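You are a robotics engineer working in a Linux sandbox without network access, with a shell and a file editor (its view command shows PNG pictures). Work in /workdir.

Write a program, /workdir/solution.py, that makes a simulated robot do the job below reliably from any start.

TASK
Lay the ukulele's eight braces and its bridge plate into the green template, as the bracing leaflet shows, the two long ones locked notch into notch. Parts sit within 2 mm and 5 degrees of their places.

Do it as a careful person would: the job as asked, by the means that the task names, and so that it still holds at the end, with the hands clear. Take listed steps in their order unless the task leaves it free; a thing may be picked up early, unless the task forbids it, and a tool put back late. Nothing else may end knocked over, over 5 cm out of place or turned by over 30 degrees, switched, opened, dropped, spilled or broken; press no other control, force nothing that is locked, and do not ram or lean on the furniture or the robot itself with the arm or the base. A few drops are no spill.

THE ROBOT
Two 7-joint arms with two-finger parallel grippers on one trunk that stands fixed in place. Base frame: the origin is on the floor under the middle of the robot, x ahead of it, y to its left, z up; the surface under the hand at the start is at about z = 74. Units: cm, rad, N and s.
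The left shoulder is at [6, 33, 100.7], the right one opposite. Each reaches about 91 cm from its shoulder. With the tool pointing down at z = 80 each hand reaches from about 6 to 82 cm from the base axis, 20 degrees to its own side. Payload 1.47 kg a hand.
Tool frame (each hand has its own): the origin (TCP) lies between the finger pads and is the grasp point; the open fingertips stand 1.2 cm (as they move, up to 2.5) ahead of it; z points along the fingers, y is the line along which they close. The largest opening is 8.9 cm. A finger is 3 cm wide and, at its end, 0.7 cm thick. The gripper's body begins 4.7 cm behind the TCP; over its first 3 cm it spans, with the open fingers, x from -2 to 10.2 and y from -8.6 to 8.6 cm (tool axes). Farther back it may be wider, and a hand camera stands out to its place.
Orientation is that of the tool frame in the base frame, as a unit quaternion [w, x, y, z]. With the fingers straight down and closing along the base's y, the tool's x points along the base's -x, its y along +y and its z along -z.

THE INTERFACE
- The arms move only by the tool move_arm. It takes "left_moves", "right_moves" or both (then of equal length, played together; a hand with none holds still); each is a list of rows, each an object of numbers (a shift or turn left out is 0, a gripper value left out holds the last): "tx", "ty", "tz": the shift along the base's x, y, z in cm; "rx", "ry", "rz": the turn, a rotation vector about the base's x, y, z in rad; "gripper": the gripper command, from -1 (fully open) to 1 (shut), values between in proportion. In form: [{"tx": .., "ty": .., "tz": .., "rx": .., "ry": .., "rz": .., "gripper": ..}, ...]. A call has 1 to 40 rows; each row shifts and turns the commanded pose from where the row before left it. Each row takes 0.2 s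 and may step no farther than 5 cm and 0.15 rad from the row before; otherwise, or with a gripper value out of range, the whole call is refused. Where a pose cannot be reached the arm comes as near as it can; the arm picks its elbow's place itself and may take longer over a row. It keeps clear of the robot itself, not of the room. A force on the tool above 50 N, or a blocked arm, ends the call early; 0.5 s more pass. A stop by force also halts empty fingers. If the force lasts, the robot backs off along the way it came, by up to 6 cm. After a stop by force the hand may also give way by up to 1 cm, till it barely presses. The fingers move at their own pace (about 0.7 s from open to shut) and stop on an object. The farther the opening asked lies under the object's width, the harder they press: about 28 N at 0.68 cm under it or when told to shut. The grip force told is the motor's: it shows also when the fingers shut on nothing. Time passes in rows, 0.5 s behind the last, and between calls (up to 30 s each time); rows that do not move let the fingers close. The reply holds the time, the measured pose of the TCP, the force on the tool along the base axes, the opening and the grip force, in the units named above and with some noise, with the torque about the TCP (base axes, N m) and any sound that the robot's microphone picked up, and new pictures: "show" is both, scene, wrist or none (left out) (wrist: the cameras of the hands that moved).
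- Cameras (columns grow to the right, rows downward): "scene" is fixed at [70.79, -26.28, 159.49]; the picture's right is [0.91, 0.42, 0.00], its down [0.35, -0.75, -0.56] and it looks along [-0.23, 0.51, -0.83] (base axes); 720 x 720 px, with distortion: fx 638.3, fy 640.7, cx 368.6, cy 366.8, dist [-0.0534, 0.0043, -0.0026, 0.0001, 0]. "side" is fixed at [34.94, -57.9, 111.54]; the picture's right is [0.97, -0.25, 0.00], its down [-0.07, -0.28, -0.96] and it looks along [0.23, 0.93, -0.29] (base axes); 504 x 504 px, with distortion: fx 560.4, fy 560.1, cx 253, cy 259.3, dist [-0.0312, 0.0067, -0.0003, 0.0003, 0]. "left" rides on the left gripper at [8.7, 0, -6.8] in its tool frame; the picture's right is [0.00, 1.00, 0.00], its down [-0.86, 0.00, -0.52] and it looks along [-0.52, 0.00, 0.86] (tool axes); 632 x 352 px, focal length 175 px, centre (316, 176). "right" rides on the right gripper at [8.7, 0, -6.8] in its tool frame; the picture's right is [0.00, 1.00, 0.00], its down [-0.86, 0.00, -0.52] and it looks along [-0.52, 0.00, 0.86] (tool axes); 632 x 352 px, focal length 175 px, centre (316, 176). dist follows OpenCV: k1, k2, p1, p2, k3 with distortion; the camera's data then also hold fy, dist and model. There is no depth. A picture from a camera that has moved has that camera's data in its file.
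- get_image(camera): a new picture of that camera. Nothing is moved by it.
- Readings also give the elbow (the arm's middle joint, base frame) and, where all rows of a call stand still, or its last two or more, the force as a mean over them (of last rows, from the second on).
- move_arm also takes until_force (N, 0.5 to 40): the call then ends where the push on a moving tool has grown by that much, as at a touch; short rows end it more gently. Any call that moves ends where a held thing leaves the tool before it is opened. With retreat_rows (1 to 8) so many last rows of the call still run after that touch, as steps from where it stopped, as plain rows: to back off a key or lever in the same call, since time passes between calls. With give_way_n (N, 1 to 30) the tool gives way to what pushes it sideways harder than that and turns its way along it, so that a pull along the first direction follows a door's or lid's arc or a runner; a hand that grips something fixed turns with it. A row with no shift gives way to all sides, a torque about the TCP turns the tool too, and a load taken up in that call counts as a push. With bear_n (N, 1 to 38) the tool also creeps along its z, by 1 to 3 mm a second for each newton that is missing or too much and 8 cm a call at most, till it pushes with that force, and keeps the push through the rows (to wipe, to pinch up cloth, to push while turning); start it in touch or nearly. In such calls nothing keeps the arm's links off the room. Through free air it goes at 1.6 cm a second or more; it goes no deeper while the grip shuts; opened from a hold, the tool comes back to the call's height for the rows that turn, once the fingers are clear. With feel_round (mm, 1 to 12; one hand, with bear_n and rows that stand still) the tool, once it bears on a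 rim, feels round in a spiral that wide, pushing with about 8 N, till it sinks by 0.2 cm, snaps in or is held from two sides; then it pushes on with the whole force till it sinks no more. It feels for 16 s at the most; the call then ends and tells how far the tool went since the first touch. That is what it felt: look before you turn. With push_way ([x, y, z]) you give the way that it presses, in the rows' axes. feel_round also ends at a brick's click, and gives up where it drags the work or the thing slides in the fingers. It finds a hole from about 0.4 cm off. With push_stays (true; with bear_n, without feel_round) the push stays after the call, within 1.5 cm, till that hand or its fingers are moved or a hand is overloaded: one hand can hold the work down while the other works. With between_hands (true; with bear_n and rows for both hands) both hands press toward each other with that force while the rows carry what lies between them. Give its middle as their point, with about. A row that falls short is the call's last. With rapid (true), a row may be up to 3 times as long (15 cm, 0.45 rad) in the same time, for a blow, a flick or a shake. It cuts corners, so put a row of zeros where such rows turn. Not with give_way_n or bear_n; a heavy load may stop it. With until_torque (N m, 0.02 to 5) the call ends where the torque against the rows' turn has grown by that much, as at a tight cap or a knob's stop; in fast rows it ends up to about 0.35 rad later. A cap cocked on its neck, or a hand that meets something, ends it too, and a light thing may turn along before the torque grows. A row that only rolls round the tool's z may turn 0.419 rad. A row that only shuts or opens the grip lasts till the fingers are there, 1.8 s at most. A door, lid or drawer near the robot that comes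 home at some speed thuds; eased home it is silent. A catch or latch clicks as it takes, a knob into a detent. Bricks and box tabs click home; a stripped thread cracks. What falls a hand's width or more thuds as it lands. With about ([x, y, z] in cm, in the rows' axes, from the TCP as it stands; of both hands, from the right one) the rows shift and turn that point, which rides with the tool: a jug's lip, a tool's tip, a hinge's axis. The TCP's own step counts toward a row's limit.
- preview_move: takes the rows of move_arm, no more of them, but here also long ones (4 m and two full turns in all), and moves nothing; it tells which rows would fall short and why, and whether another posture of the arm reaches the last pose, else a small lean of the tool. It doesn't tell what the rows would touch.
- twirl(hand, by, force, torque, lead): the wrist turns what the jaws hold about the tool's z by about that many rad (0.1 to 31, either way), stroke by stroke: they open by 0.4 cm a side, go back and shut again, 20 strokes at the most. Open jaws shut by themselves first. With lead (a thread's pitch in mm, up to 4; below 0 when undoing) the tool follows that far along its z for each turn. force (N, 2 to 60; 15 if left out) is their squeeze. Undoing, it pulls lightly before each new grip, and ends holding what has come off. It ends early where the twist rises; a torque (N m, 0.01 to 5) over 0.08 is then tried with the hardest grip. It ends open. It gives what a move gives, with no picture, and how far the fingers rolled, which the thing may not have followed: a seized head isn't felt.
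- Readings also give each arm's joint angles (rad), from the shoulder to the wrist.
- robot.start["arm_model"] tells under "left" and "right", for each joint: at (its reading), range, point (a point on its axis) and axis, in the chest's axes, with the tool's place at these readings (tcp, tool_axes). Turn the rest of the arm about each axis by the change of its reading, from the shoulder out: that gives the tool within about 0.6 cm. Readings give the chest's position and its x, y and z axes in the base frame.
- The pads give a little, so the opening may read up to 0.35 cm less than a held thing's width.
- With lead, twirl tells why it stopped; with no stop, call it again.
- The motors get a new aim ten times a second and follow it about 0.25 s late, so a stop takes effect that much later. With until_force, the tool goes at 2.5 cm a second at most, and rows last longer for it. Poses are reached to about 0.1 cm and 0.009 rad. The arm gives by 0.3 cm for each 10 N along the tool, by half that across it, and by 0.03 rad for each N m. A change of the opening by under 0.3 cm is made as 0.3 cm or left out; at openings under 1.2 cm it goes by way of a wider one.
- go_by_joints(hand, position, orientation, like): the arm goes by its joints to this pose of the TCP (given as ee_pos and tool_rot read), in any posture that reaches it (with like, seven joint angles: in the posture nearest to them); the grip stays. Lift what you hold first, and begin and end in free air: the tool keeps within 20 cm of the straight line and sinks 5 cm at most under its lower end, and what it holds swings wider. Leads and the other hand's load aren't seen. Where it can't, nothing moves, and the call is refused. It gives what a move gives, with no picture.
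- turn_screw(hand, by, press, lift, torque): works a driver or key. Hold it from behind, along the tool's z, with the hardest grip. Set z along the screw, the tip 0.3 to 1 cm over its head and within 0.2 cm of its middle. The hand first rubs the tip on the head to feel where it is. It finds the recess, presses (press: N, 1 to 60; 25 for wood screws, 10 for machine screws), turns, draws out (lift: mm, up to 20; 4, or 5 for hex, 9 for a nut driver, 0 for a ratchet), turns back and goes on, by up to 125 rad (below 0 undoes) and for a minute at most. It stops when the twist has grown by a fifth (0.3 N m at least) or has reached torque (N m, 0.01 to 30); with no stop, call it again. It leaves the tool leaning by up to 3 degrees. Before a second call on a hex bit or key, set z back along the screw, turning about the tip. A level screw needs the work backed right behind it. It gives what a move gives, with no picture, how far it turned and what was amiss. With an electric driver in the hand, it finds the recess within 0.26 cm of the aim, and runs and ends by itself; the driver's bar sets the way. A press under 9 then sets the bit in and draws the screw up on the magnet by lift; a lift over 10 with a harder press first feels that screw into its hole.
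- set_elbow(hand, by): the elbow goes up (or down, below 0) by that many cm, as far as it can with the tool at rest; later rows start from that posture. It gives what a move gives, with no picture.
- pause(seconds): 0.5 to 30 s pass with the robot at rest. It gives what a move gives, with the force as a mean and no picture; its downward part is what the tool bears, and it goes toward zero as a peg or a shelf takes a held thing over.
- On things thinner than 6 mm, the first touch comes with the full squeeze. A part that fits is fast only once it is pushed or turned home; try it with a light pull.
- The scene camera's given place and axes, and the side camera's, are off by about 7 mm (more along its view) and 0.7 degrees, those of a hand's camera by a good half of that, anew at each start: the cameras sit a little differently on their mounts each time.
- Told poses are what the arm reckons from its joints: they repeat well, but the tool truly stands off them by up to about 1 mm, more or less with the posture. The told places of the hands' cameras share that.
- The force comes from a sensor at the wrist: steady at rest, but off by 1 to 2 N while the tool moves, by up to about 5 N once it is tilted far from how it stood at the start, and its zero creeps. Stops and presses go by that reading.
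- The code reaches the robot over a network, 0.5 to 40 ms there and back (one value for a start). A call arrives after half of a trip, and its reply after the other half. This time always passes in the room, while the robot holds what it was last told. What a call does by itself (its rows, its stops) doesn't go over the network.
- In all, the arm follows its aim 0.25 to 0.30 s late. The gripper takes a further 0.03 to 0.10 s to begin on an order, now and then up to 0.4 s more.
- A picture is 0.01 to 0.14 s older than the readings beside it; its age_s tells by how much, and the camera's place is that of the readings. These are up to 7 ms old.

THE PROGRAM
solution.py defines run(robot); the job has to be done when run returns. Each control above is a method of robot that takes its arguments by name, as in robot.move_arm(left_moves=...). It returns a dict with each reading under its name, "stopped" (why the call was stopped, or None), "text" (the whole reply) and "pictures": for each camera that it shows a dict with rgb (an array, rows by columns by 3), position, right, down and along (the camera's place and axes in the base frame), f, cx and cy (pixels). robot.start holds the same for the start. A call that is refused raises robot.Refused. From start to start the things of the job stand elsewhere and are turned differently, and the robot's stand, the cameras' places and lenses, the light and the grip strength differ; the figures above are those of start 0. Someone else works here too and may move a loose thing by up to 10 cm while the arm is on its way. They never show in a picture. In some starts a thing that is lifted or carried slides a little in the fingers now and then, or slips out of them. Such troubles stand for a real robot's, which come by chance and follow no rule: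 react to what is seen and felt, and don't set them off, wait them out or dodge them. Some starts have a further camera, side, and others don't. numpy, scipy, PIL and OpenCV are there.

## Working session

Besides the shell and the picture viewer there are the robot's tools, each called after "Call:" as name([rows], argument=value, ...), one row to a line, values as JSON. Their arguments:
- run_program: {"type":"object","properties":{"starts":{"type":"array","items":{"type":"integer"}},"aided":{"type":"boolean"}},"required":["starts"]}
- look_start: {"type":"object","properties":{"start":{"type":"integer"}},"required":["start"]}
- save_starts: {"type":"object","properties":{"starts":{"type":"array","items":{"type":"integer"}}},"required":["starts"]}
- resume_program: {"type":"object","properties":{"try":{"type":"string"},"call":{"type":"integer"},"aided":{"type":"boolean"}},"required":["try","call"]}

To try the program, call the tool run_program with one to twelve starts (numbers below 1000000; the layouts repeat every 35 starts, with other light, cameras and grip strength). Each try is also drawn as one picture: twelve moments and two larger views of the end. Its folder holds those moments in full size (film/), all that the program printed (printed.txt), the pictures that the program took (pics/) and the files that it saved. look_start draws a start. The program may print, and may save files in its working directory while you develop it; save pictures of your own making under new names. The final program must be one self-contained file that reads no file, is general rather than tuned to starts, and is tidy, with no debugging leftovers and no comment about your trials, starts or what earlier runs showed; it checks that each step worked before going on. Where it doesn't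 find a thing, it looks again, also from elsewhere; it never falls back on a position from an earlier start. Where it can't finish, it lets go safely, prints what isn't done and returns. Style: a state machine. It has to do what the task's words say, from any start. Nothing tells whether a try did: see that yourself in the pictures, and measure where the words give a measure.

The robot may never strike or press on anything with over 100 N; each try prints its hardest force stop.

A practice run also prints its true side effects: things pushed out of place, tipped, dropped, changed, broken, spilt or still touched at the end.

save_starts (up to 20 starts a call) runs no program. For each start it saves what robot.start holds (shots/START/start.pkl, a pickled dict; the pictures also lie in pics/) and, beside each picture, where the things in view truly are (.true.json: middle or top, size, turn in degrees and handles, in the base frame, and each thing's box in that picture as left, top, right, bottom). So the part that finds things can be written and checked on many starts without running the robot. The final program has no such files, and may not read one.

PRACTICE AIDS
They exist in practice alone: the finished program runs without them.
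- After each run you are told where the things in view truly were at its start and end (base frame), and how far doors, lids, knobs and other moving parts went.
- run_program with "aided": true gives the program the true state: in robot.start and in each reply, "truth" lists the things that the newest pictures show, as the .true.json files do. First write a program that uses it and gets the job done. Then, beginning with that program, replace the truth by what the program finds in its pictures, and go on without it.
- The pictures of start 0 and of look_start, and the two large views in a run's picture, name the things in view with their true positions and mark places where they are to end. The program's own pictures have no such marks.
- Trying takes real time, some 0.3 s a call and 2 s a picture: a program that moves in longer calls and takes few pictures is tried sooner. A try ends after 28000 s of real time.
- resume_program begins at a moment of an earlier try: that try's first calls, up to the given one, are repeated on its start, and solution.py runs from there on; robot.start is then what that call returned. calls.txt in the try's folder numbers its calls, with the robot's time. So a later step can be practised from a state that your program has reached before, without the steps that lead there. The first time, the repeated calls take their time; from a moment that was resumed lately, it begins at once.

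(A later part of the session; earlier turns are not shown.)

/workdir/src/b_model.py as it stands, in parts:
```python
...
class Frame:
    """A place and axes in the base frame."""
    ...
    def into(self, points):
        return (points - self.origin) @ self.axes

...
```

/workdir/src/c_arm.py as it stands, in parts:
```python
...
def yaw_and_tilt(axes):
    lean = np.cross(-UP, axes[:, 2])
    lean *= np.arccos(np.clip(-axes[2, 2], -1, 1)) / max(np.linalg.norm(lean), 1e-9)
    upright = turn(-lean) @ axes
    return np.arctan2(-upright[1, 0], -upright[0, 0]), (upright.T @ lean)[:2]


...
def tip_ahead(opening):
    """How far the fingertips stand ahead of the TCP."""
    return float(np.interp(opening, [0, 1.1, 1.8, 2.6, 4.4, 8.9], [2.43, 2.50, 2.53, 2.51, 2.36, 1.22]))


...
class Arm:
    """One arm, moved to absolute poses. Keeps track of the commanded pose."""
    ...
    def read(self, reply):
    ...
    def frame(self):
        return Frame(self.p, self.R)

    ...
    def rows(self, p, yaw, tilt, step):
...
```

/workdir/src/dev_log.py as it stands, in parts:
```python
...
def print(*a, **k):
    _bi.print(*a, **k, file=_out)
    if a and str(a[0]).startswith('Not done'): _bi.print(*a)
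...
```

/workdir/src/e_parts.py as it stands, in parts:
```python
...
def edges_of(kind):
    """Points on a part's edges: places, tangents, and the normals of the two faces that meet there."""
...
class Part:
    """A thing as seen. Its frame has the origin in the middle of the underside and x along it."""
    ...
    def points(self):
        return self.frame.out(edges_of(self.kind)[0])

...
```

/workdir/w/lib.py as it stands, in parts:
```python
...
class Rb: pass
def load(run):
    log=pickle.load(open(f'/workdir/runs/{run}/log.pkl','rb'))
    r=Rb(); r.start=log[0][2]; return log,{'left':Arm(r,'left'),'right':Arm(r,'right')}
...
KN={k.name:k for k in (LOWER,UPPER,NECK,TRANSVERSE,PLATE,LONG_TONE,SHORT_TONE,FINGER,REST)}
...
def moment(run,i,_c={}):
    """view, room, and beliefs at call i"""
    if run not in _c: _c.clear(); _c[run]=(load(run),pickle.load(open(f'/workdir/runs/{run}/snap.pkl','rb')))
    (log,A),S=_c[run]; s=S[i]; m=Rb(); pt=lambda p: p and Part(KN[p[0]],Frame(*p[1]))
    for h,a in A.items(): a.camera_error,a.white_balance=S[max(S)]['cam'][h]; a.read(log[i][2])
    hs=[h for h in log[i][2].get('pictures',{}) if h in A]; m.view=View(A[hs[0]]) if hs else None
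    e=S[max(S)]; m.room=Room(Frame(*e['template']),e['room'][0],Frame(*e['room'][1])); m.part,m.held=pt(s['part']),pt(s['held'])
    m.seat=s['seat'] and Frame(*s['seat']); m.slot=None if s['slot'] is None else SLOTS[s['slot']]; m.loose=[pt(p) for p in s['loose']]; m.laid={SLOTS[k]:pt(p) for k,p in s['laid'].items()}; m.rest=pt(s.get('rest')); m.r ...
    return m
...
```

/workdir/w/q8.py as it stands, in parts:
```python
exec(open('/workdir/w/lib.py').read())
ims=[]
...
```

Call:
run_program(starts=[51,55,56,57,58,59,60,61,62,63], aided=true)

```text
start 51: the program ran to its end; ended at 514 s after 273 calls; force stops 0; side effects: none; picture: runs/029_start51/film.png
truly, at the start (base frame, cm): lower cross brace middle [54.7, 60.5, 74.7], turned -3.0 degrees; upper cross brace middle [60.4, 54.7, 74.7], turned -2.0 degrees; transverse bar middle [57.4, 49.1, 74.8], turned -2.0 degrees; neck brace middle [72.9, 47.1, 74.4], turned -145.0 degrees; long tone bar middle [66.5, 4.2, 74.6], turned 174.0 degrees; short tone bar middle [56.9, -3.8, 74.6], turned -96.0 degrees; finger brace middle [40.3, 5.5, 74.5], turned -5.0 degrees; finger brace middle [47.1, -0.8, 74.5], turned -41.0 degrees; bridge plate middle [69.2, -6.0, 75.0], turned 10.0 degrees; white plug middle [52.0, -18.4, 74.5], turned 90.0 degrees; white plug middle [52.0, -22.6, 74.5], turned 90.0 degrees; white lead middle [62.0, -20.4, 74.2]; yellow plug middle [48.9, -31.9, 74.5], turned 0.0 degrees; plate rest middle [69.2, -6.0, 74.4], turned -80.0 degrees
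truly, at the end (base frame, cm): lower cross brace middle [63.4, 24.3, 76.6], turned -45.0 degrees; upper cross brace middle [60.5, 24.2, 76.6], turned -135.0 degrees; transverse bar middle [62.0, 36.7, 76.6], turned 0.0 degrees; neck brace middle [62.1, 39.4, 76.2], turned 180.0 degrees; long tone bar middle [61.6, 14.7, 76.5], turned 166.0 degrees; short tone bar middle [61.5, 11.3, 76.4], turned -14.0 degrees; finger brace middle [69.4, 21.8, 76.4], turned 45.0 degrees; finger brace middle [54.6, 21.9, 76.4], turned -45.0 degrees; bridge plate middle [61.9, 19.9, 76.1], turned -90.0 degrees; yellow lead middle [51.1, -41.0, 74.2]; yellow plug middle [48.9, -31.9, 74.5], turned 0.0 degrees; yellow plug middle [53.1, -31.9, 74.5], turned 0.0 degrees; white plug middle [52.0, -22.6, 74.5], turned 90.0 degrees; white plug middle [52.0, -18.4, 74.5], turned 90.0 degrees; bracing leaflet middle [88.4, 24.5, 87.3], turned -90.0 degrees; white lead middle [62.0, -20.4, 74.2]

start 55: the program ran to its end; ended at 528 s after 271 calls; force stops 0; side effects: none; picture: runs/029_start55/film.png
truly, at the start (base frame, cm): lower cross brace middle [58.9, 58.2, 74.7], turned -4.0 degrees; upper cross brace middle [59.9, 54.3, 74.7], turned -3.0 degrees; transverse bar middle [58.3, 51.4, 74.8], turned 0.0 degrees; neck brace middle [54.5, 45.4, 74.4], turned -12.0 degrees; long tone bar middle [45.3, 24.2, 74.6], turned 106.0 degrees; short tone bar middle [82.9, -4.6, 74.6], turned -155.0 degrees; finger brace middle [55.5, -7.7, 74.5], turned -122.0 degrees; finger brace middle [64.9, 3.0, 74.5], turned 9.0 degrees; bridge plate middle [64.8, -7.9, 75.0], turned 34.0 degrees; white plug middle [52.0, -18.4, 74.5], turned 90.0 degrees; white plug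 middle [52.0, -22.6, 74.5], turned 90.0 degrees; plate rest middle [64.8, -7.9, 74.4], turned -56.0 degrees; white lead middle [62.0, -20.4, 74.2]; yellow plug middle [48.9, -31.9, 74.5], turned 0.0 degrees; yellow plug middle [53.1, -31.9, 74.5], turned 0.0 degrees
truly, at the end (base frame, cm): lower cross brace middle [63.4, 24.3, 76.6], turned -45.0 degrees; upper cross brace middle [60.6, 24.2, 76.6], turned -135.0 degrees; transverse bar middle [62.1, 36.8, 76.6], turned 0.0 degrees; neck brace middle [62.1, 39.4, 76.2], turned 0.0 degrees; long tone bar middle [61.7, 14.7, 76.5], turned 166.0 degrees; short tone bar middle [61.5, 11.3, 76.4], turned -14.0 degrees; finger brace middle [69.4, 21.8, 76.4], turned 45.0 degrees; finger brace middle [54.6, 21.9, 76.4], turned 135.0 degrees; bridge plate middle [62.0, 19.9, 76.1], turned -90.0 degrees; yellow lead middle [51.1, -41.0, 74.2]; yellow plug middle [48.9, -31.9, 74.5], turned 0.0 degrees; yellow plug middle [53.1, -31.9, 74.5], turned 0.0 degrees; white plug middle [52.0, -22.6, 74.5], turned 90.0 degrees; white plug middle [52.0, -18.4, 74.5], turned 90.0 degrees; bracing leaflet middle [86.7, 22.9, 87.3], turned -90.0 degrees; white lead middle [62.0, -20.4, 74.2]

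start 56: the program ran to its end; ended at 509 s after 264 calls; force stops 0; side effects: none; picture: runs/029_start56/film.png
truly, at the start (base frame, cm): lower cross brace middle [60.9, 65.0, 74.7], turned -10.0 degrees; upper cross brace middle [56.5, 59.5, 74.7], turned -2.0 degrees; transverse bar middle [60.0, 55.2, 74.8], turned 1.0 degrees; neck brace middle [54.3, 50.3, 74.4], turned -4.0 degrees; long tone bar middle [45.7, -2.2, 74.6], turned -14.0 degrees; short tone bar middle [43.7, 10.9, 74.6], turned 38.0 degrees; finger brace middle [69.4, 7.0, 74.5], turned -10.0 degrees; finger brace middle [54.9, 0.2, 74.5], turned 102.0 degrees; bridge plate middle [73.7, -1.1, 75.0], turned 37.0 degrees; white plug middle [52.0, -13.4, 74.5], turned 90.0 degrees; white plug middle [52.0, -17.6, 74.5], turned 90.0 degrees; white lead middle [62.0, -15.4, 74.2]; plate rest middle [73.7, -1.1, 74.4], turned -53.0 degrees; yellow plug middle [48.9, -26.9, 74.5], turned 0.0 degrees; yellow plug middle [53.1, -26.9, 74.5], turned 0.0 degrees
truly, at the end (base frame, cm): lower cross brace middle [63.4, 29.2, 76.6], turned -45.0 degrees; upper cross brace middle [60.6, 29.2, 76.6], turned -135.0 degrees; transverse bar middle [62.1, 41.8, 76.6], turned 0.0 degrees; neck brace middle [62.0, 44.5, 76.2], turned 0.0 degrees; long tone bar middle [61.7, 19.7, 76.5], turned -14.0 degrees; short tone bar middle [61.5, 16.3, 76.4], turned 166.0 degrees; finger brace middle [54.6, 26.9, 76.4], turned -45.0 degrees; finger brace middle [69.4, 26.9, 76.4], turned -135.0 degrees; bridge plate middle [62.0, 24.9, 76.1], turned -90.0 degrees; yellow lead middle [51.1, -36.0, 74.2]; yellow plug middle [48.9, -26.9, 74.5], turned 0.0 degrees; yellow plug middle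 [53.1, -26.9, 74.5], turned 0.0 degrees; white plug middle [52.0, -17.6, 74.5], turned 90.0 degrees; bracing leaflet middle [86.7, 29.4, 87.3], turned -93.0 degrees; white plug middle [52.0, -13.4, 74.5], turned 90.0 degrees; white lead middle [62.0, -15.4, 74.2]

start 57: the program ran to its end; ended at 454 s after 238 calls; force stops 0; side effects: none; picture: runs/029_start57/film.png
truly, at the start (base frame, cm): lower cross brace middle [50.5, 58.2, 74.7], turned -175.0 degrees; upper cross brace middle [60.1, 54.2, 74.7], turned 1.0 degrees; transverse bar middle [76.7, 50.7, 74.8], turned 1.0 degrees; neck brace middle [60.5, 49.6, 74.4], turned -165.0 degrees; long tone bar middle [57.6, 2.0, 74.6], turned 11.0 degrees; short tone bar middle [79.2, -3.5, 74.6], turned 117.0 degrees; finger brace middle [41.8, 7.1, 74.5], turned 179.0 degrees; finger brace middle [52.6, -7.7, 74.5], turned 133.0 degrees; bridge plate middle [63.7, -7.4, 75.0], turned -9.0 degrees; plate rest middle [63.7, -7.4, 74.4], turned -99.0 degrees; white plug middle [52.0, -18.4, 74.5], turned 90.0 degrees; white plug middle [52.0, -22.6, 74.5], turned 90.0 degrees; white lead middle [62.0, -20.5, 74.2]
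truly, at the end (base frame, cm): lower cross brace middle [63.4, 24.2, 76.6], turned -45.0 degrees; upper cross brace middle [60.6, 24.2, 76.6], turned -135.0 degrees; transverse bar middle [62.1, 36.7, 76.6], turned 0.0 degrees; neck brace middle [62.1, 39.4, 76.2], turned -180.0 degrees; long tone bar middle [61.7, 14.7, 76.5], turned 166.0 degrees; short tone bar middle [61.5, 11.3, 76.4], turned 166.0 degrees; finger brace middle [69.4, 21.8, 76.4], turned -135.0 degrees; finger brace middle [54.6, 21.9, 76.4], turned 135.0 degrees; bridge plate middle [62.0, 19.9, 76.1], turned -90.0 degrees; yellow lead middle [51.0, -41.0, 74.2]; yellow plug middle [48.9, -32.0, 74.5], turned 0.0 degrees; yellow plug middle [53.1, -32.0, 74.5], turned 0.0 degrees; white plug middle [52.0, -22.6, 74.5], turned 90.0 degrees; white plug middle [52.0, -18.4, 74.5], turned 90.0 degrees; bracing leaflet middle [88.4, 24.5, 87.3], turned -90.0 degrees; white lead middle [62.0, -20.5, 74.2]

start 58: the program ran to its end; ended at 773 s after 379 calls; force stops 0; side effects: none; picture: runs/029_start58/film.png
truly, at the start (base frame, cm): lower cross brace middle [60.2, 60.9, 74.7], turned -2.0 degrees; upper cross brace middle [60.7, 55.4, 74.7], turned -2.0 degrees; transverse bar middle [56.9, 50.0, 74.8], turned 1.0 degrees; neck brace middle [52.2, 46.4, 74.4], turned 2.0 degrees; long tone bar middle [52.4, -3.4, 74.6], turned -84.0 degrees; short tone bar middle [58.7, -5.6, 74.6], turned 124.0 degrees; finger brace middle [59.5, 3.4, 74.5], turned -32.0 degrees; finger brace middle [55.0, -14.6, 74.5], turned -157.0 degrees; bridge plate middle [70.2, -2.1, 75.0], turned -8.0 degrees; white plug middle [52.0, -18.4, 74.5], turned 90.0 degrees; white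 plug middle [52.0, -22.6, 74.5], turned 90.0 degrees; plate rest middle [70.2, -2.1, 74.4], turned -98.0 degrees; white lead middle [62.0, -20.4, 74.2]; yellow plug middle [53.1, -31.9, 74.5], turned 0.0 degrees; yellow plug middle [48.9, -31.9, 74.5], turned 0.0 degrees
truly, at the end (base frame, cm): lower cross brace middle [63.4, 24.3, 76.6], turned -45.0 degrees; upper cross brace middle [60.6, 24.2, 76.6], turned -135.0 degrees; transverse bar middle [62.0, 36.8, 76.6], turned 0.0 degrees; neck brace middle [62.1, 39.5, 76.2], turned 0.0 degrees; long tone bar middle [61.7, 14.7, 76.5], turned -14.0 degrees; short tone bar middle [61.5, 11.3, 76.4], turned 166.0 degrees; finger brace middle [69.4, 21.9, 76.4], turned 45.0 degrees; finger brace middle [54.6, 21.9, 76.4], turned -45.0 degrees; bridge plate middle [62.1, 19.9, 76.1], turned -90.0 degrees; yellow lead middle [51.1, -41.0, 74.2]; yellow plug middle [48.9, -31.9, 74.5], turned 0.0 degrees; yellow plug middle [53.1, -31.9, 74.5], turned 0.0 degrees; white plug middle [52.0, -22.6, 74.5], turned 90.0 degrees; bracing leaflet middle [87.1, 33.7, 87.3], turned -87.0 degrees; white plug middle [52.0, -18.4, 74.5], turned 90.0 degrees; white lead middle [62.0, -20.4, 74.2]

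start 59: the program ran to its end; ended at 482 s after 249 calls; force stops 0; side effects: none; picture: runs/029_start59/film.png
truly, at the start (base frame, cm): lower cross brace middle [46.6, 59.3, 74.7], turned -6.0 degrees; upper cross brace middle [56.8, 53.7, 74.7], turned 3.0 degrees; transverse bar middle [67.2, 50.4, 74.8], turned 1.0 degrees; neck brace middle [67.3, 46.0, 74.4], turned 4.0 degrees; long tone bar middle [39.7, 4.8, 74.6], turned -91.0 degrees; short tone bar middle [44.8, 5.3, 74.6], turned -72.0 degrees; finger brace middle [66.8, -9.7, 74.5], turned -123.0 degrees; finger brace middle [56.3, 0.0, 74.5], turned 26.0 degrees; bridge plate middle [66.0, -0.5, 75.0], turned 24.0 degrees; white plug middle [52.0, -18.4, 74.5], turned 90.0 degrees; white plug middle [52.0, -22.6, 74.5], turned 90.0 degrees; plate rest middle [66.0, -0.5, 74.4], turned -66.0 degrees; white lead middle [62.0, -20.4, 74.2]; yellow plug middle [48.9, -31.9, 74.5], turned 0.0 degrees
truly, at the end (base frame, cm): lower cross brace middle [63.4, 24.2, 76.6], turned -45.0 degrees; upper cross brace middle [60.6, 24.2, 76.6], turned -135.0 degrees; transverse bar middle [62.0, 36.7, 76.6], turned 0.0 degrees; neck brace middle [62.1, 39.5, 76.2], turned 0.0 degrees; long tone bar middle [61.7, 14.7, 76.5], turned -14.0 degrees; short tone bar middle [61.5, 11.3, 76.4], turned -14.0 degrees; finger brace middle [54.6, 21.9, 76.4], turned -45.0 degrees; finger brace middle [69.5, 21.9, 76.4], turned -135.0 degrees; bridge plate middle [62.0, 19.9, 76.1], turned -90.0 degrees; yellow lead middle [51.1, -41.0, 74.2]; yellow plug middle [48.9, -31.9, 74.5], turned 0.0 degrees; yellow plug middle [53.1, -31.9, 74.5], turned 0.0 degrees; white plug middle [52.0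, -22.6, 74.5], turned 90.0 degrees; white plug middle [52.0, -18.4, 74.5], turned 90.0 degrees; bracing leaflet middle [85.8, 23.1, 87.3], turned -90.0 degrees; white lead middle [62.0, -20.4, 74.2]

start 60: the program ran to its end; ended at 459 s after 246 calls; force stops 0; side effects: none; picture: runs/029_start60/film.png
truly, at the start (base frame, cm): lower cross brace middle [63.2, 52.2, 74.7], turned 1.0 degrees; upper cross brace middle [56.2, 55.3, 74.7], turned 3.0 degrees; transverse bar middle [57.4, 49.5, 74.8], turned -179.0 degrees; neck brace middle [52.8, 46.0, 74.4], turned -179.0 degrees; long tone bar middle [35.8, 10.1, 74.6], turned 153.0 degrees; short tone bar middle [53.7, -1.3, 74.6], turned 4.0 degrees; finger brace middle [56.4, -10.9, 74.5], turned -8.0 degrees; finger brace middle [39.9, 24.4, 74.5], turned -51.0 degrees; bridge plate middle [65.2, -4.9, 75.0], turned -7.0 degrees; white plug middle [52.0, -18.4, 74.5], turned 90.0 degrees; white plug middle [52.0, -22.6, 74.5], turned 90.0 degrees; plate rest middle [65.2, -4.9, 74.4], turned -97.0 degrees; white lead middle [62.0, -20.4, 74.2]; yellow plug middle [48.9, -31.9, 74.5], turned 0.0 degrees
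truly, at the end (base frame, cm): lower cross brace middle [63.4, 24.3, 76.6], turned -45.0 degrees; upper cross brace middle [60.5, 24.3, 76.6], turned -135.0 degrees; transverse bar middle [62.1, 36.8, 76.6], turned -180.0 degrees; neck brace middle [62.0, 39.4, 76.2], turned 180.0 degrees; long tone bar middle [61.7, 14.7, 76.5], turned 166.0 degrees; short tone bar middle [61.5, 11.3, 76.4], turned 166.0 degrees; finger brace middle [54.6, 21.9, 76.4], turned -45.0 degrees; finger brace middle [69.4, 21.9, 76.4], turned 45.0 degrees; bridge plate middle [61.9, 19.9, 76.1], turned -90.0 degrees; yellow lead middle [51.1, -41.0, 74.2]; yellow plug middle [48.9, -31.9, 74.5], turned 0.0 degrees; yellow plug middle [53.1, -31.9, 74.5], turned 0.0 degrees; white plug middle [52.0, -22.6, 74.5], turned 90.0 degrees; bracing leaflet middle [86.1, 30.0, 87.3], turned -88.0 degrees; white plug middle [52.0, -18.4, 74.5], turned 90.0 degrees; white lead middle [62.0, -20.4, 74.2]

start 61: the program ran to its end; ended at 523 s after 276 calls; force stops 0; side effects: none; picture: runs/029_start61/film.png
truly, at the start (base frame, cm): lower cross brace middle [59.5, 60.4, 74.7], turned 5.0 degrees; upper cross brace middle [60.6, 54.9, 74.7], turned -9.0 degrees; transverse bar middle [65.9, 48.4, 74.8], turned 6.0 degrees; neck brace middle [40.6, 41.3, 74.4], turned -26.0 degrees; long tone bar middle [61.5, 3.3, 74.6], turned 7.0 degrees; short tone bar middle [63.6, -6.3, 74.6], turned -113.0 degrees; finger brace middle [70.9, -0.9, 74.5], turned 169.0 degrees; finger brace middle [43.9, 0.7, 74.5], turned -5.0 degrees; bridge plate middle [70.8, -8.5, 75.0], turned 9.0 degrees; white plug middle [52.0, -18.4, 74.5], turned 90.0 degrees; white plug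 middle [52.0, -22.6, 74.5], turned 90.0 degrees; plate rest middle [70.8, -8.5, 74.4], turned -81.0 degrees; white lead middle [62.0, -20.4, 74.2]; yellow plug middle [48.9, -31.9, 74.5], turned 0.0 degrees; yellow plug middle [53.1, -31.9, 74.5], turned 0.0 degrees
truly, at the end (base frame, cm): lower cross brace middle [63.4, 24.3, 76.6], turned -45.0 degrees; upper cross brace middle [60.5, 24.2, 76.6], turned -135.0 degrees; transverse bar middle [62.1, 36.8, 76.6], turned 0.0 degrees; neck brace middle [62.1, 39.5, 76.2], turned 0.0 degrees; long tone bar middle [61.7, 14.7, 76.5], turned 166.0 degrees; short tone bar middle [61.5, 11.4, 76.4], turned -14.0 degrees; finger brace middle [54.6, 21.9, 76.4], turned 135.0 degrees; finger brace middle [69.4, 21.9, 76.4], turned 45.0 degrees; bridge plate middle [62.0, 19.9, 76.1], turned -90.0 degrees; yellow lead middle [51.1, -41.0, 74.2]; yellow plug middle [48.9, -31.9, 74.5], turned 0.0 degrees; yellow plug middle [53.1, -31.9, 74.5], turned 0.0 degrees; white plug middle [52.0, -22.6, 74.5], turned 90.0 degrees; white plug middle [52.0, -18.4, 74.5], turned 90.0 degrees; bracing leaflet middle [87.0, 25.5, 87.3], turned -93.0 degrees; white lead middle [62.0, -20.4, 74.2]

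start 62: the program ran to its end; ended at 513 s after 267 calls; force stops 0; side effects: none; picture: runs/029_start62/film.png
truly, at the start (base frame, cm): lower cross brace middle [57.8, 64.8, 74.7], turned 11.0 degrees; upper cross brace middle [57.0, 60.1, 74.7], turned -1.0 degrees; transverse bar middle [64.9, 55.4, 74.8], turned -7.0 degrees; neck brace middle [48.4, 52.5, 74.4], turned -30.0 degrees; long tone bar middle [57.9, -4.2, 74.6], turned -109.0 degrees; short tone bar middle [50.2, 6.7, 74.6], turned 17.0 degrees; finger brace middle [41.3, 29.2, 74.5], turned -83.0 degrees; finger brace middle [81.8, 3.6, 74.5], turned 87.0 degrees; bridge plate middle [67.2, -1.7, 75.0], turned 18.0 degrees; white plug middle [52.0, -13.4, 74.5], turned 90.0 degrees; white plug middle [52.0, -17.6, 74.5], turned 90.0 degrees; plate rest middle [67.2, -1.7, 74.4], turned -72.0 degrees; white lead middle [62.0, -15.4, 74.2]; yellow plug middle [48.9, -26.9, 74.5], turned 0.0 degrees
truly, at the end (base frame, cm): lower cross brace middle [63.4, 29.3, 76.6], turned -45.0 degrees; upper cross brace middle [60.5, 29.2, 76.6], turned -135.0 degrees; transverse bar middle [62.1, 41.8, 76.6], turned 0.0 degrees; neck brace middle [62.1, 44.4, 76.2], turned 0.0 degrees; long tone bar middle [61.7, 19.8, 76.5], turned -14.0 degrees; short tone bar middle [61.5, 16.3, 76.4], turned 166.0 degrees; finger brace middle [69.4, 26.8, 76.4], turned 45.0 degrees; finger brace middle [54.6, 26.9, 76.4], turned 135.0 degrees; bridge plate middle [62.1, 24.9, 76.1], turned -90.0 degrees; yellow lead middle [51.1, -36.0, 74.2]; yellow plug middle [48.9, -26.9, 74.5], turned 0.0 degrees; yellow plug middle [53.1, -26.9, 74.5], turned 0.0 degrees; bracing leaflet middle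 [87.4, 36.8, 87.3], turned -90.0 degrees; white plug middle [52.0, -17.6, 74.5], turned 90.0 degrees; white plug middle [52.0, -13.4, 74.5], turned 90.0 degrees; white lead middle [62.0, -15.4, 74.2]

start 63: the program ran to its end; ended at 500 s after 272 calls; force stops 0; side effects: none; picture: runs/029_start63/film.png
truly, at the start (base frame, cm): lower cross brace middle [61.5, 58.0, 74.7], turned 0.0 degrees; upper cross brace middle [68.2, 60.8, 74.7], turned 2.0 degrees; transverse bar middle [50.4, 52.4, 74.8], turned 169.0 degrees; neck brace middle [66.6, 49.1, 74.4], turned 14.0 degrees; long tone bar middle [53.9, -9.1, 74.6], turned -75.0 degrees; short tone bar middle [65.3, -12.9, 74.6], turned 172.0 degrees; finger brace middle [72.6, -9.2, 74.5], turned -102.0 degrees; finger brace middle [53.8, 1.0, 74.5], turned 13.0 degrees; bridge plate middle [68.5, 0.2, 75.0], turned -31.0 degrees; white plug middle [52.0, -18.4, 74.5], turned 90.0 degrees; white plug middle [52.0, -22.6, 74.5], turned 90.0 degrees; white lead middle [62.0, -20.5, 74.2]; yellow plug middle [48.9, -32.0, 74.5], turned 0.0 degrees; plate rest middle [68.5, 0.2, 74.4], turned -121.0 degrees; yellow plug middle [53.1, -32.0, 74.5], turned 0.0 degrees
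truly, at the end (base frame, cm): lower cross brace middle [63.4, 24.2, 76.6], turned -45.0 degrees; upper cross brace middle [60.6, 24.2, 76.6], turned -135.0 degrees; transverse bar middle [62.1, 36.7, 76.6], turned -180.0 degrees; neck brace middle [62.1, 39.4, 76.2], turned 0.0 degrees; long tone bar middle [61.7, 14.7, 76.5], turned -14.0 degrees; short tone bar middle [61.5, 11.3, 76.4], turned 166.0 degrees; finger brace middle [54.6, 21.9, 76.4], turned -45.0 degrees; finger brace middle [69.5, 21.8, 76.4], turned -135.0 degrees; bridge plate middle [62.1, 19.9, 76.1], turned -90.0 degrees; yellow lead middle [51.0, -41.0, 74.2]; yellow plug middle [48.9, -32.0, 74.5], turned 0.0 degrees; yellow plug middle [53.1, -32.0, 74.5], turned 0.0 degrees; white plug middle [52.0, -22.6, 74.5], turned 90.0 degrees; white plug middle [52.0, -18.4, 74.5], turned 90.0 degrees; bracing leaflet middle [86.3, 21.3, 87.3], turned -88.0 degrees; white lead middle [62.0, -20.5, 74.2]
```

```bash
cd /workdir && python3 w/sum.py 029 14
```

```text
== 029_start51 ALL SEATED
<set_> REFUSED set_aside go_by_joints it found no way there; nothing moved
ok ok ok ok  <set_> ok down [0.03 0.   0.58]  <miss> 
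> 178 examine long tone  POSTURES 0.99 0.62 0.62 0.48 PROP -0.00 0.95 TRUE [66.5, 4.2, 74.6] 174.0 0 F 
ok ok ok ok INSPECT finge 1.0 [0.05 0.03 0.07] -0.0 0.78
INSPECT finge 1.0 [0.07 0.03 0.03] 0.2 0.77
INSPECT short 1.0 [ 0.06  0.03 -0.02] 0.3 0.62
INSPECT long  0.98 [ 0.04 -0.03 -0.03] -0.2 0.78
INSPECT bridg 0.93 [-0.08  0.01  0.15] 0.1 0.93
INSPECT trans 1.0 [ 0.05  0.11 -0.06] 0.2 0.58
INSPECT neck  0.97 [0.07 0.03 0.06] -0.1 0.89
INSPECT upper 1.0 [ 0.05 -0.03 -0.01] 0.0 0.72
INSPECT lower 1.0 [-0.01 -0.07  0.03] 0.1 0.74
== 029_start55 ALL SEATED
ok ok ok ok SEEN bridge p 0.4 -0.2 -0.1 yaw-0 tilt 0;  <set_> ok ok  <set_> ok ok ok INSPECT finge 1.0 [ 0.07 -0.1  -0.07] -0.1 0.63
INSPECT finge 1.0 [0.13 0.11 0.01] 0.1 0.71
INSPECT short 1.0 [ 0.06 -0.13 -0.11] 0.0 0.55
INSPECT long  0.99 [ 0.07 -0.11 -0.1 ] 0.0 0.77
INSPECT bridg 0.94 [-0.08 -0.1   0.09] -0.3 0.94
INSPECT trans 1.0 [0.12 0.02 0.01] -0.0 0.6
INSPECT neck  0.98 [ 0.1  -0.09  0.03] 0.1 0.91
INSPECT upper 1.0 [ 0.11  0.06 -0.01] -0.1 0.74
INSPECT lower 0.94 [ 0.02 -0.17  0.09] 0.1 0.71
== 029_start56 ALL SEATED
<set_> ok ok 
> 96 drag neck brace N8.6 n8.0 n8.4 DRAG [-2.9  2.8  0. ] [-2.5  2.7 -0. ] [ 2.65 -2.43  8.37]
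ok ok down [-0.01  0.07 -0.22]  <set_> ok ok ok ok ok INSPECT finge 1.0 [ 0.03 -0.03 -0.02] -0.0 0.73
INSPECT finge 1.0 [0.01 0.05 0.03] -0.1 0.69
INSPECT short 1.0 [ 0.04  0.01 -0.02] 0.2 0.63
INSPECT long  1.0 [ 0.05  0.   -0.05] -0.0 0.79
INSPECT bridg 0.93 [-0.02  0.    0.14] -0.1 0.93
INSPECT trans 1.0 [ 0.1   0.09 -0.01] 0.1 0.67
INSPECT neck  0.96 [ 0.08  0.06 -0.01] 0.2 0.75
INSPECT upper 1.0 [0.06 0.02 0.04] -0.1 0.71
INSPECT lower 1.0 [ 0.06 -0.06  0.05] 0.1 0.66
== 029_start57 ALL SEATED
ok ok ok ok ok ok  <set_> ok ok ok INSPECT finge 1.0 [ 0.05 -0.06  0.  ] -0.1 0.74
INSPECT finge 1.0 [0.1  0.08 0.02] -0.1 0.73
INSPECT short 1.0 [ 0.06 -0.04 -0.07] 0.2 0.59
INSPECT long  0.99 [ 0.1  -0.05 -0.07] -0.0 0.78
INSPECT bridg 0.94 [-0.05 -0.04  0.13] 0.1 0.94
INSPECT trans 1.0 [0.08 0.03 0.01] -0.0 0.55
INSPECT neck  0.98 [0.08 0.01 0.07] 0.2 0.91
INSPECT upper 1.0 [0.12 0.04 0.01] -0.1 0.72
INSPECT lower 1.0 [ 0.06 -0.08  0.11] 0.0 0.71
== 029_start58 ALL SEATED
WRONG WIDTH 0.0
 <miss> 
> 44 examine lower cros POSTURES 0.67 0.88 0.33 0.27 PROP -0.02 0.88 TRUE [60.3, 61.9, 74.3] -1.0 90 F FOUND  lying [60.2 61.9 74.4] -1 0 0.88 
SEEN lower cr 0.1 0.0 -0.1 yaw0 tilt 90; 
> 55 drag lower cros N9.6 n7.3 n7.6 DRAG [-2.  -2.3  0. ] [-1.6 -2.1 -0. ] [2.31 2.48 7.62]
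SEEN lower cr -0.0 -0.0 -0.1 yaw-0 tilt 90; 
> 67 drag lower cros N10.3 n0.8 DRAG [-7.6 -2.6  0. ] [-1.  -0.4  0. ] [0.1 0.7 0.8]
SEEN lower cr -0.0 0.1 -0.1 yaw-0 tilt 90; 
> 77 drag lower cros N9.3 n1.0 DRAG [-5.7 -1.9  0. ] [-0.5 -0.2 -0. ] [-0.2  0.6  1. ]
SEEN lower cr 0.0 -0.0 -0.1 yaw-0 tilt 90; 
> 87 drag lower cros N9.3 n0.5 DRAG [-3.5 -1.9  0. ] [-0.2 -0.1 -0. ] [-0.3  0.5  0.5]
SEEN lower cr 0.0 -0.0 -0.1 yaw-0 tilt 90;  <set_> STOP 105 set_aside row 4 (left hand): the held thing left the tool
 <drop> 
> 107 examine lower cros POSTURES 0.96 0.38 0.48 0.40 TRUE [54.4, 56.9, 74.7] -16.0 0 F 
...13 more
== 029_start59 ALL SEATED
SEEN lower cr -0.3 0.0 -0.1 yaw0 tilt 0; ok A..R 0.02 0.08 0.53 F-1,-3,3 | W 0.07 0.10 0.43 F-0,-4,2 | ok ok ok ok ok ok ok  <set_> ok INSPECT finge 0.97 [ 0.07 -0.04 -0.01] -0.1 0.68
INSPECT finge 1.0 [ 0.07  0.11 -0.04] -0.0 0.63
INSPECT short 1.0 [ 0.07 -0.09 -0.07] 0.2 0.57
INSPECT long  0.98 [ 0.09 -0.07 -0.09] 0.1 0.77
INSPECT bridg 0.94 [-0.05 -0.08  0.1 ] 0.2 0.94
INSPECT trans 1.0 [ 0.07  0.04 -0.05] -0.1 0.62
INSPECT neck  0.96 [0.08 0.02 0.02] 0.1 0.73
INSPECT upper 1.0 [ 0.09  0.04 -0.09] -0.1 0.71
INSPECT lower 0.96 [ 0.02 -0.14  0.11] 0.2 0.71
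== 029_start60 ALL SEATED
ok ok ok ok ok ok ok  <set_> ok ok INSPECT finge 1.0 [ 0.08 -0.02  0.01] -0.2 0.73
INSPECT finge 1.0 [ 0.12  0.1  -0.02] -0.1 0.71
INSPECT short 1.0 [ 0.09 -0.11 -0.09] -0.1 0.57
INSPECT long  0.98 [ 0.09 -0.09 -0.09] -0.1 0.78
INSPECT bridg 0.94 [-0.1  -0.08  0.08] 0.3 0.93
INSPECT trans 0.99 [ 0.04  0.07 -0.05] 0.1 0.61
INSPECT neck  0.98 [ 0.04 -0.02  0.  ] -0.1 0.66
INSPECT upper 1.0 [ 0.11 -0.03 -0.12] -0.1 0.73
INSPECT lower 1.0 [-0.01 -0.1   0.12] 0.0 0.67
== 029_start61 ALL SEATED
<set_> ok ok ok ok SEEN bridge p -0.4 0.1 -0.0 yaw0 tilt 0;  <set_> ok ok ok ok SEEN finger b -0.1 0.4 -0.0 yaw-0 tilt 0;  <set_> ok INSPECT finge 1.0 [ 0.05 -0.06 -0.  ] -0.2 0.74
INSPECT finge 1.0 [ 0.11 -0.02  0.02] -0.0 0.76
INSPECT short 1.0 [ 0.03 -0.04 -0.04] 0.1 0.62
INSPECT long  1.0 [ 0.05 -0.04 -0.05] 0.0 0.77
INSPECT bridg 0.92 [-0.08 -0.05  0.14] -0.0 0.93
INSPECT trans 1.0 [ 0.07  0.06 -0.01] 0.1 0.65
INSPECT neck  0.98 [0.07 0.02 0.01] 0.3 0.93
INSPECT upper 1.0 [0.1  0.01 0.07] 0.1 0.74
INSPECT lower 1.0 [ 0.03 -0.13  0.  ] 0.1 0.74
== 029_start62 ALL SEATED
ok down [-0.11  0.1   0.2 ] ok ok ok ok ok ok  <set_> ok  <set_> ok INSPECT finge 1.0 [ 0.05 -0.07 -0.03] 0.2 0.73
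INSPECT finge 1.0 [0.07 0.04 0.09] 0.0 0.81
INSPECT short 1.0 [-0.02 -0.02 -0.01] 0.0 0.63
INSPECT long  1.0 [-0.02 -0.01 -0.04] 0.1 0.76
INSPECT bridg 0.92 [-0.15 -0.02  0.16] -0.1 0.91
INSPECT trans 1.0 [0.11 0.05 0.  ] -0.1 0.69
INSPECT neck  0.98 [ 0.1  -0.   -0.01] 0.2 0.94
INSPECT upper 1.0 [0.07 0.   0.15] -0.0 0.74
INSPECT lower 0.99 [ 0.01 -0.09  0.01] 0.1 0.67
== 029_start63 ALL SEATED
ok  <set_> ok ok ok ok ok  <set_> ok ok  <set_> ok INSPECT finge 0.99 [0.08 0.02 0.  ] 0.6 0.75
INSPECT finge 1.0 [0.04 0.09 0.  ] 0.1 0.63
INSPECT short 1.0 [ 0.11 -0.06 -0.1 ] 0.2 0.58
INSPECT long  0.99 [ 0.11 -0.06 -0.11] -0.1 0.79
INSPECT bridg 0.93 [ 0.02 -0.06  0.05] -0.2 0.94
INSPECT trans 0.89 [0.05 0.07 0.23] -0.0 0.61
INSPECT neck  0.97 [0.08 0.01 0.  ] 0.1 0.72
INSPECT upper 0.98 [ 0.11  0.04 -0.14] -0.1 0.71
INSPECT lower 1.0 [ 0.04 -0.07  0.08] 0.0 0.63
```

```bash
cd /workdir && sed -i 's/\\\] -?0\\.\\d\\n'"'"','"'"'i'"'"'/\\] -?0\\.\\d [01]\\.\\d+\\n'"'"','"'"'i'"'"'/' w/sum.py && grep INSPECT w/sum.py && python3 w/sum.py 029 30 | sed -n '/start58/,/start59/p'; cat w/calls.py; python3 w/calls.py 029_start58 34 45; python3 w/calls.py 029_start51 170 179
```

```text
    t=re.sub(r'INSPECT [a-z ]{5} (0\.[7-9]\d?|1\.0) \[( *-?0\.([012]\d?)? *){3}\] -?0\.\d [01]\.\d+\n','i',t)
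== 029_start58 ALL SEATED
WRONG WIDTH 0.0
 <miss> 
> 44 examine lower cros POSTURES 0.67 0.88 0.33 0.27 PROP -0.02 0.88 TRUE [60.3, 61.9, 74.3] -1.0 90 F FOUND  lying [60.2 61.9 74.4] -1 0 0.88 
SEEN lower cr 0.1 0.0 -0.1 yaw0 tilt 90; 
> 55 drag lower cros N9.6 n7.3 n7.6 DRAG [-2.  -2.3  0. ] [-1.6 -2.1 -0. ] [2.31 2.48 7.62]
SEEN lower cr -0.0 -0.0 -0.1 yaw-0 tilt 90; 
> 67 drag lower cros N10.3 n0.8 DRAG [-7.6 -2.6  0. ] [-1.  -0.4  0. ] [0.1 0.7 0.8]
SEEN lower cr -0.0 0.1 -0.1 yaw-0 tilt 90; 
> 77 drag lower cros N9.3 n1.0 DRAG [-5.7 -1.9  0. ] [-0.5 -0.2 -0. ] [-0.2  0.6  1. ]
SEEN lower cr 0.0 -0.0 -0.1 yaw-0 tilt 90; 
> 87 drag lower cros N9.3 n0.5 DRAG [-3.5 -1.9  0. ] [-0.2 -0.1 -0. ] [-0.3  0.5  0.5]
SEEN lower cr 0.0 -0.0 -0.1 yaw-0 tilt 90;  <set_> STOP 105 set_aside row 4 (left hand): the held thing left the tool
 <drop> 
> 107 examine lower cros POSTURES 0.96 0.38 0.48 0.40 TRUE [54.4, 56.9, 74.7] -16.0 0 F 
> 116 search None 
> 133 examine lower cros POSTURES 0.95 0.41 0.41 0.39 TRUE [54.4, 56.9, 74.7] -16.0 0 F F 
ok ok ok ok SEEN bridge p 0.2 0.3 -0.0 yaw-0 tilt 0; down [ 0.01  0.08 -0.27]  <set_> ok ok ok SEEN finger b 0.3 -0.1 -0.0 yaw0 tilt 0;  <set_> ok off [0. 0.] 0.0 
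> 341 examine finger bra POSTURES 1.00 0.72 0.76 0.81 PROP 0.12 1.00 TRUE [69.4, 21.9, 76.4] 45.0 0 TRUE [59.8, -11.4, 74.5] -159.0 0 F 
ok iiiiiiiii
== 029_start59 ALL SEATED
import pickle,sys,numpy as np
log=pickle.load(open(f'/workdir/runs/{sys.argv[1]}/log.pkl','rb'))
for i in range(int(sys.argv[2]),min(len(log),int(sys.argv[3])+1)):
    n,k,o,t=log[i]; h='right' if ('right_moves' in k or k.get('hand')=='right') else 'left'
    rows=k.get(h+'_moves',[]); d=[round(sum(r.get(a,0) for r in rows),2) for a in('tx','ty','tz')]
    print(i,t,n[:2],h[0],o['time'],d,o[h+'_ee_pos'],'o',o[h+'_opening'],'f',o[h+'_ft_force'],*( [np.round(o[h+'_joint angles'],2).tolist()] if len(sys.argv)>4 else []),(o.get('stopped') or '')[24:70])
34 find_notch go r 72.1 [0, 0, 0] [51.98, -8.09, 95.02] o 0.0 f [-0.1, -0.3, -0.1] 
35 find_notch mo r 74.8 [-9.99, -33.85, 0.0] [41.96, -42.0, 94.99] o 0.0 f [0.2, 0.2, -0.1] 
36 find_notch mo l 78.9 [-4.16, 4.5, -3.74] [51.76, 40.2, 88.34] o 0.0 f [0.2, -0.1, 0.1] 
37 find_notch mo l 80.6 [0.0, 6.43, -6.31] [51.85, 46.57, 82.02] o 0.0 f [0.1, 0.0, -0.2] 
38 find_notch mo l 82.2 [-0.35, 5.5, 1.0] [51.45, 52.1, 83.07] o 0.0 f [0.1, 0.3, 0.3] 
39 approach mo l 85.3 [9.76, 6.39, -1.33] [61.23, 58.49, 81.67] o 1.89 f [0.3, 0.3, -0.1] 
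40 take mo l 86.6 [4.92, 0.61, -1.97] [66.15, 59.09, 79.71] o 1.89 f [0.1, 0.1, -0.3] 
41 take mo l 88.1 [0.02, 0.82, -2.26] [66.19, 59.89, 77.54] o 1.89 f [0.3, 0.1, 0.0] 
42 take mo l 89.4 [0, 0, 0] [66.1, 59.97, 77.5] o 0.0 f [0.4, 0.4, 0.0] 
43 take mo l 90.6 [0, 0, 0] [66.1, 59.97, 77.5] o 1.89 f [0.3, 0.5, 0.1] 
44 missed mo l 91.6 [-0.04, -1.54, 4.23] [66.13, 58.41, 81.73] o 1.89 f [0.0, 0.2, 0.2] 
45 examine mo l 92.8 [0, 0, 0] [66.12, 58.42, 81.73] o 0.0 f [0.1, 0.5, 0.2] 
170 press go l 333.1 [0, 0, 0] [61.79, 20.59, 83.2] o 3.12 f [0.0, -0.2, 0.2] 
171 press mo l 334.4 [0.05, -0.91, -2.46] [61.79, 19.63, 80.75] o 0.0 f [-0.2, -0.1, 0.1] 
172 press mo l 335.6 [0.0, 0.0, -1.5] [61.83, 19.63, 79.2] o 0.0 f [-0.3, -0.1, 0.0] 
173 press mo l 337.9 [0.0, 0.0, -1.3] [61.86, 19.61, 78.57] o 0.0 f [0.1, -0.1, 0.3] and): the force on the tool changed by as much
174 press mo l 338.9 [0.0, 0.0, 4.5] [61.78, 19.63, 83.13] o 0.0 f [0.1, 0.0, 0.4] 
175 approach mo l 341.1 [2.53, -15.32, -1.46] [64.32, 4.28, 81.65] o 1.4 f [-0.1, -0.1, -0.1] 
176 take mo l 342.3 [3.97, -0.35, -2.1] [68.33, 4.03, 79.48] o 1.4 f [-0.3, -0.4, -0.3] 
177 take mo l 344.1 [0.0, 0.0, -2.4] [68.35, 3.97, 77.69] o 1.4 f [-0.4, -0.3, 0.7] and): the force on the tool changed by as much
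178 missed mo l 345.0 [0.0, 0.0, 3.92] [68.27, 3.94, 81.54] o 1.4 f [-0.2, -0.1, -0.2] 
179 examine mo l 346.2 [0, 0, 0] [68.37, 3.95, 81.57] o 0.0 f [-0.2, -0.1, 0.0] 
```

```bash
cd /workdir && cat > w/t10.py <<'E'
# all takes: lean, depth of the far edge, result
exec(open('/workdir/w/lib.py').read())
for d in sorted(d for p in sys.argv[1:] for d in glob.glob('/workdir/runs/'+p)):
    run=os.path.basename(d); log=pickle.load(open(d+'/log.pkl','rb')); S=pickle.load(open(d+'/snap.pkl','rb'))
    for i,(n,k,o,tag) in enumerate(log):
        if tag!='take': continue
        h='right' if 'right_moves' in k else 'left'; rows=k[h+'_moves']
        if rows[0].get('gripper')!=1.0 or len(rows)!=2: continue
        r=Rb(); r.start=log[i-1][2]; a=Arm(r,h); p=Part(KN[S[i]['part'][0]],Frame(*S[i]['part'][1]))
        yaw,tilt=yaw_and_tilt(a.R)
        q=a.frame.into(p.points()); q2=q[np.abs(q[:,0])<1.4]
        if not len(q2): continue
        side=edges_of(p.kind)[0][np.abs(q[:,0])<1.4][:,1]
        dep=[tip_ahead(p.kind.width)-q2[side*s>0][:,2].min() if (side*s>0).any() else -9 for s in (1,-1)]
        ok=o[h+'_opening']>0.2
        nxt=next((l[3] for l in log[i:] if l[3] not in('take',)),'')
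        later=[l[3] for l in log[i:i+9]]
        if np.linalg.norm(tilt)>0.12 or not ok: print(run[:3],run[9:],i,p.kind.name[:18].ljust(18),'tilt',np.degrees(tilt).round(),'depth %.2f'%min(dep),'open',a.opening,'->',o[h+'_opening'],'DROP'*('dropped' in later),'MISS'*(not ok))
E
python3 w/t10.py '02[3-9]_*' | awk '{print}' | sort -k1,1 | grep -v "tilt \[ *-\?0\. " | head -120
```

```text
025 22 286 short tone bar     tilt [ -5. -32.] depth 0.65 open 1.68 -> 0.6  
025 23 33 lower cross brace  tilt [-20.  -0.] depth 0.22 open 1.88 -> 0.0  MISS
025 26 39 lower cross brace  tilt [15.  0.] depth 0.45 open 1.8 -> 0.72  
025 7 367 short tone bar     tilt [-1.  8.] depth 0.82 open 1.6 -> 0.61  
026 19 114 neck brace         tilt [-20.   0.] depth 0.44 open 2.01 -> 0.79  
026 28 59 upper cross brace  tilt [20.  0.] depth 0.30 open 1.87 -> 0.74  
026 29 45 lower cross brace  tilt [10.  0.] depth 0.69 open 1.89 -> 0.73  
026 31 39 lower cross brace  tilt [-20.   0.] depth 0.51 open 2.0 -> 0.73 DROP 
026 33 39 lower cross brace  tilt [-10.  -0.] depth 0.67 open 1.89 -> 0.71  
027 39 44 lower cross brace  tilt [-15.  -0.] depth 0.52 open 1.8 -> 0.72  
027 44 40 lower cross brace  tilt [20. -0.] depth 0.35 open 1.89 -> 0.72  
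027 45 250 finger brace       tilt [ -5. -16.] depth 0.32 open 1.59 -> 0.6  
027 47 45 lower cross brace  tilt [10. -0.] depth 0.60 open 1.87 -> 0.7  
028 46 183 neck brace         tilt [-5. -8.] depth 0.70 open 1.88 -> 0.84  
028 48 32 lower cross brace  tilt [-25.  -0.] depth 0.30 open 2.0 -> 0.73  
028 52 41 lower cross brace  tilt [-25.  -0.] depth 0.47 open 2.0 -> 0.72 DROP 
028 53 44 lower cross brace  tilt [-10.   0.] depth 0.92 open 1.89 -> 0.72 DROP 
029 51 42 lower cross brace  tilt [-15.   8.] depth 0.45 open 1.89 -> 0.72  
029 56 147 bridge plate       tilt [ -1. -16.] depth 0.64 open 3.39 -> 2.4  
029 56 40 lower cross brace  tilt [-5.  8.] depth 0.98 open 1.79 -> 0.72  
029 57 170 short tone bar     tilt [ -5. -32.] depth 0.66 open 1.68 -> 0.6  
029 58 42 lower cross brace  tilt [20. -0.] depth 0.25 open 1.89 -> 0.0  MISS
029 61 41 lower cross brace  tilt [15.  0.] depth 0.80 open 1.89 -> 0.68  
029 63 59 upper cross brace  tilt [20. -0.] depth 0.34 open 1.89 -> 0.73  
```

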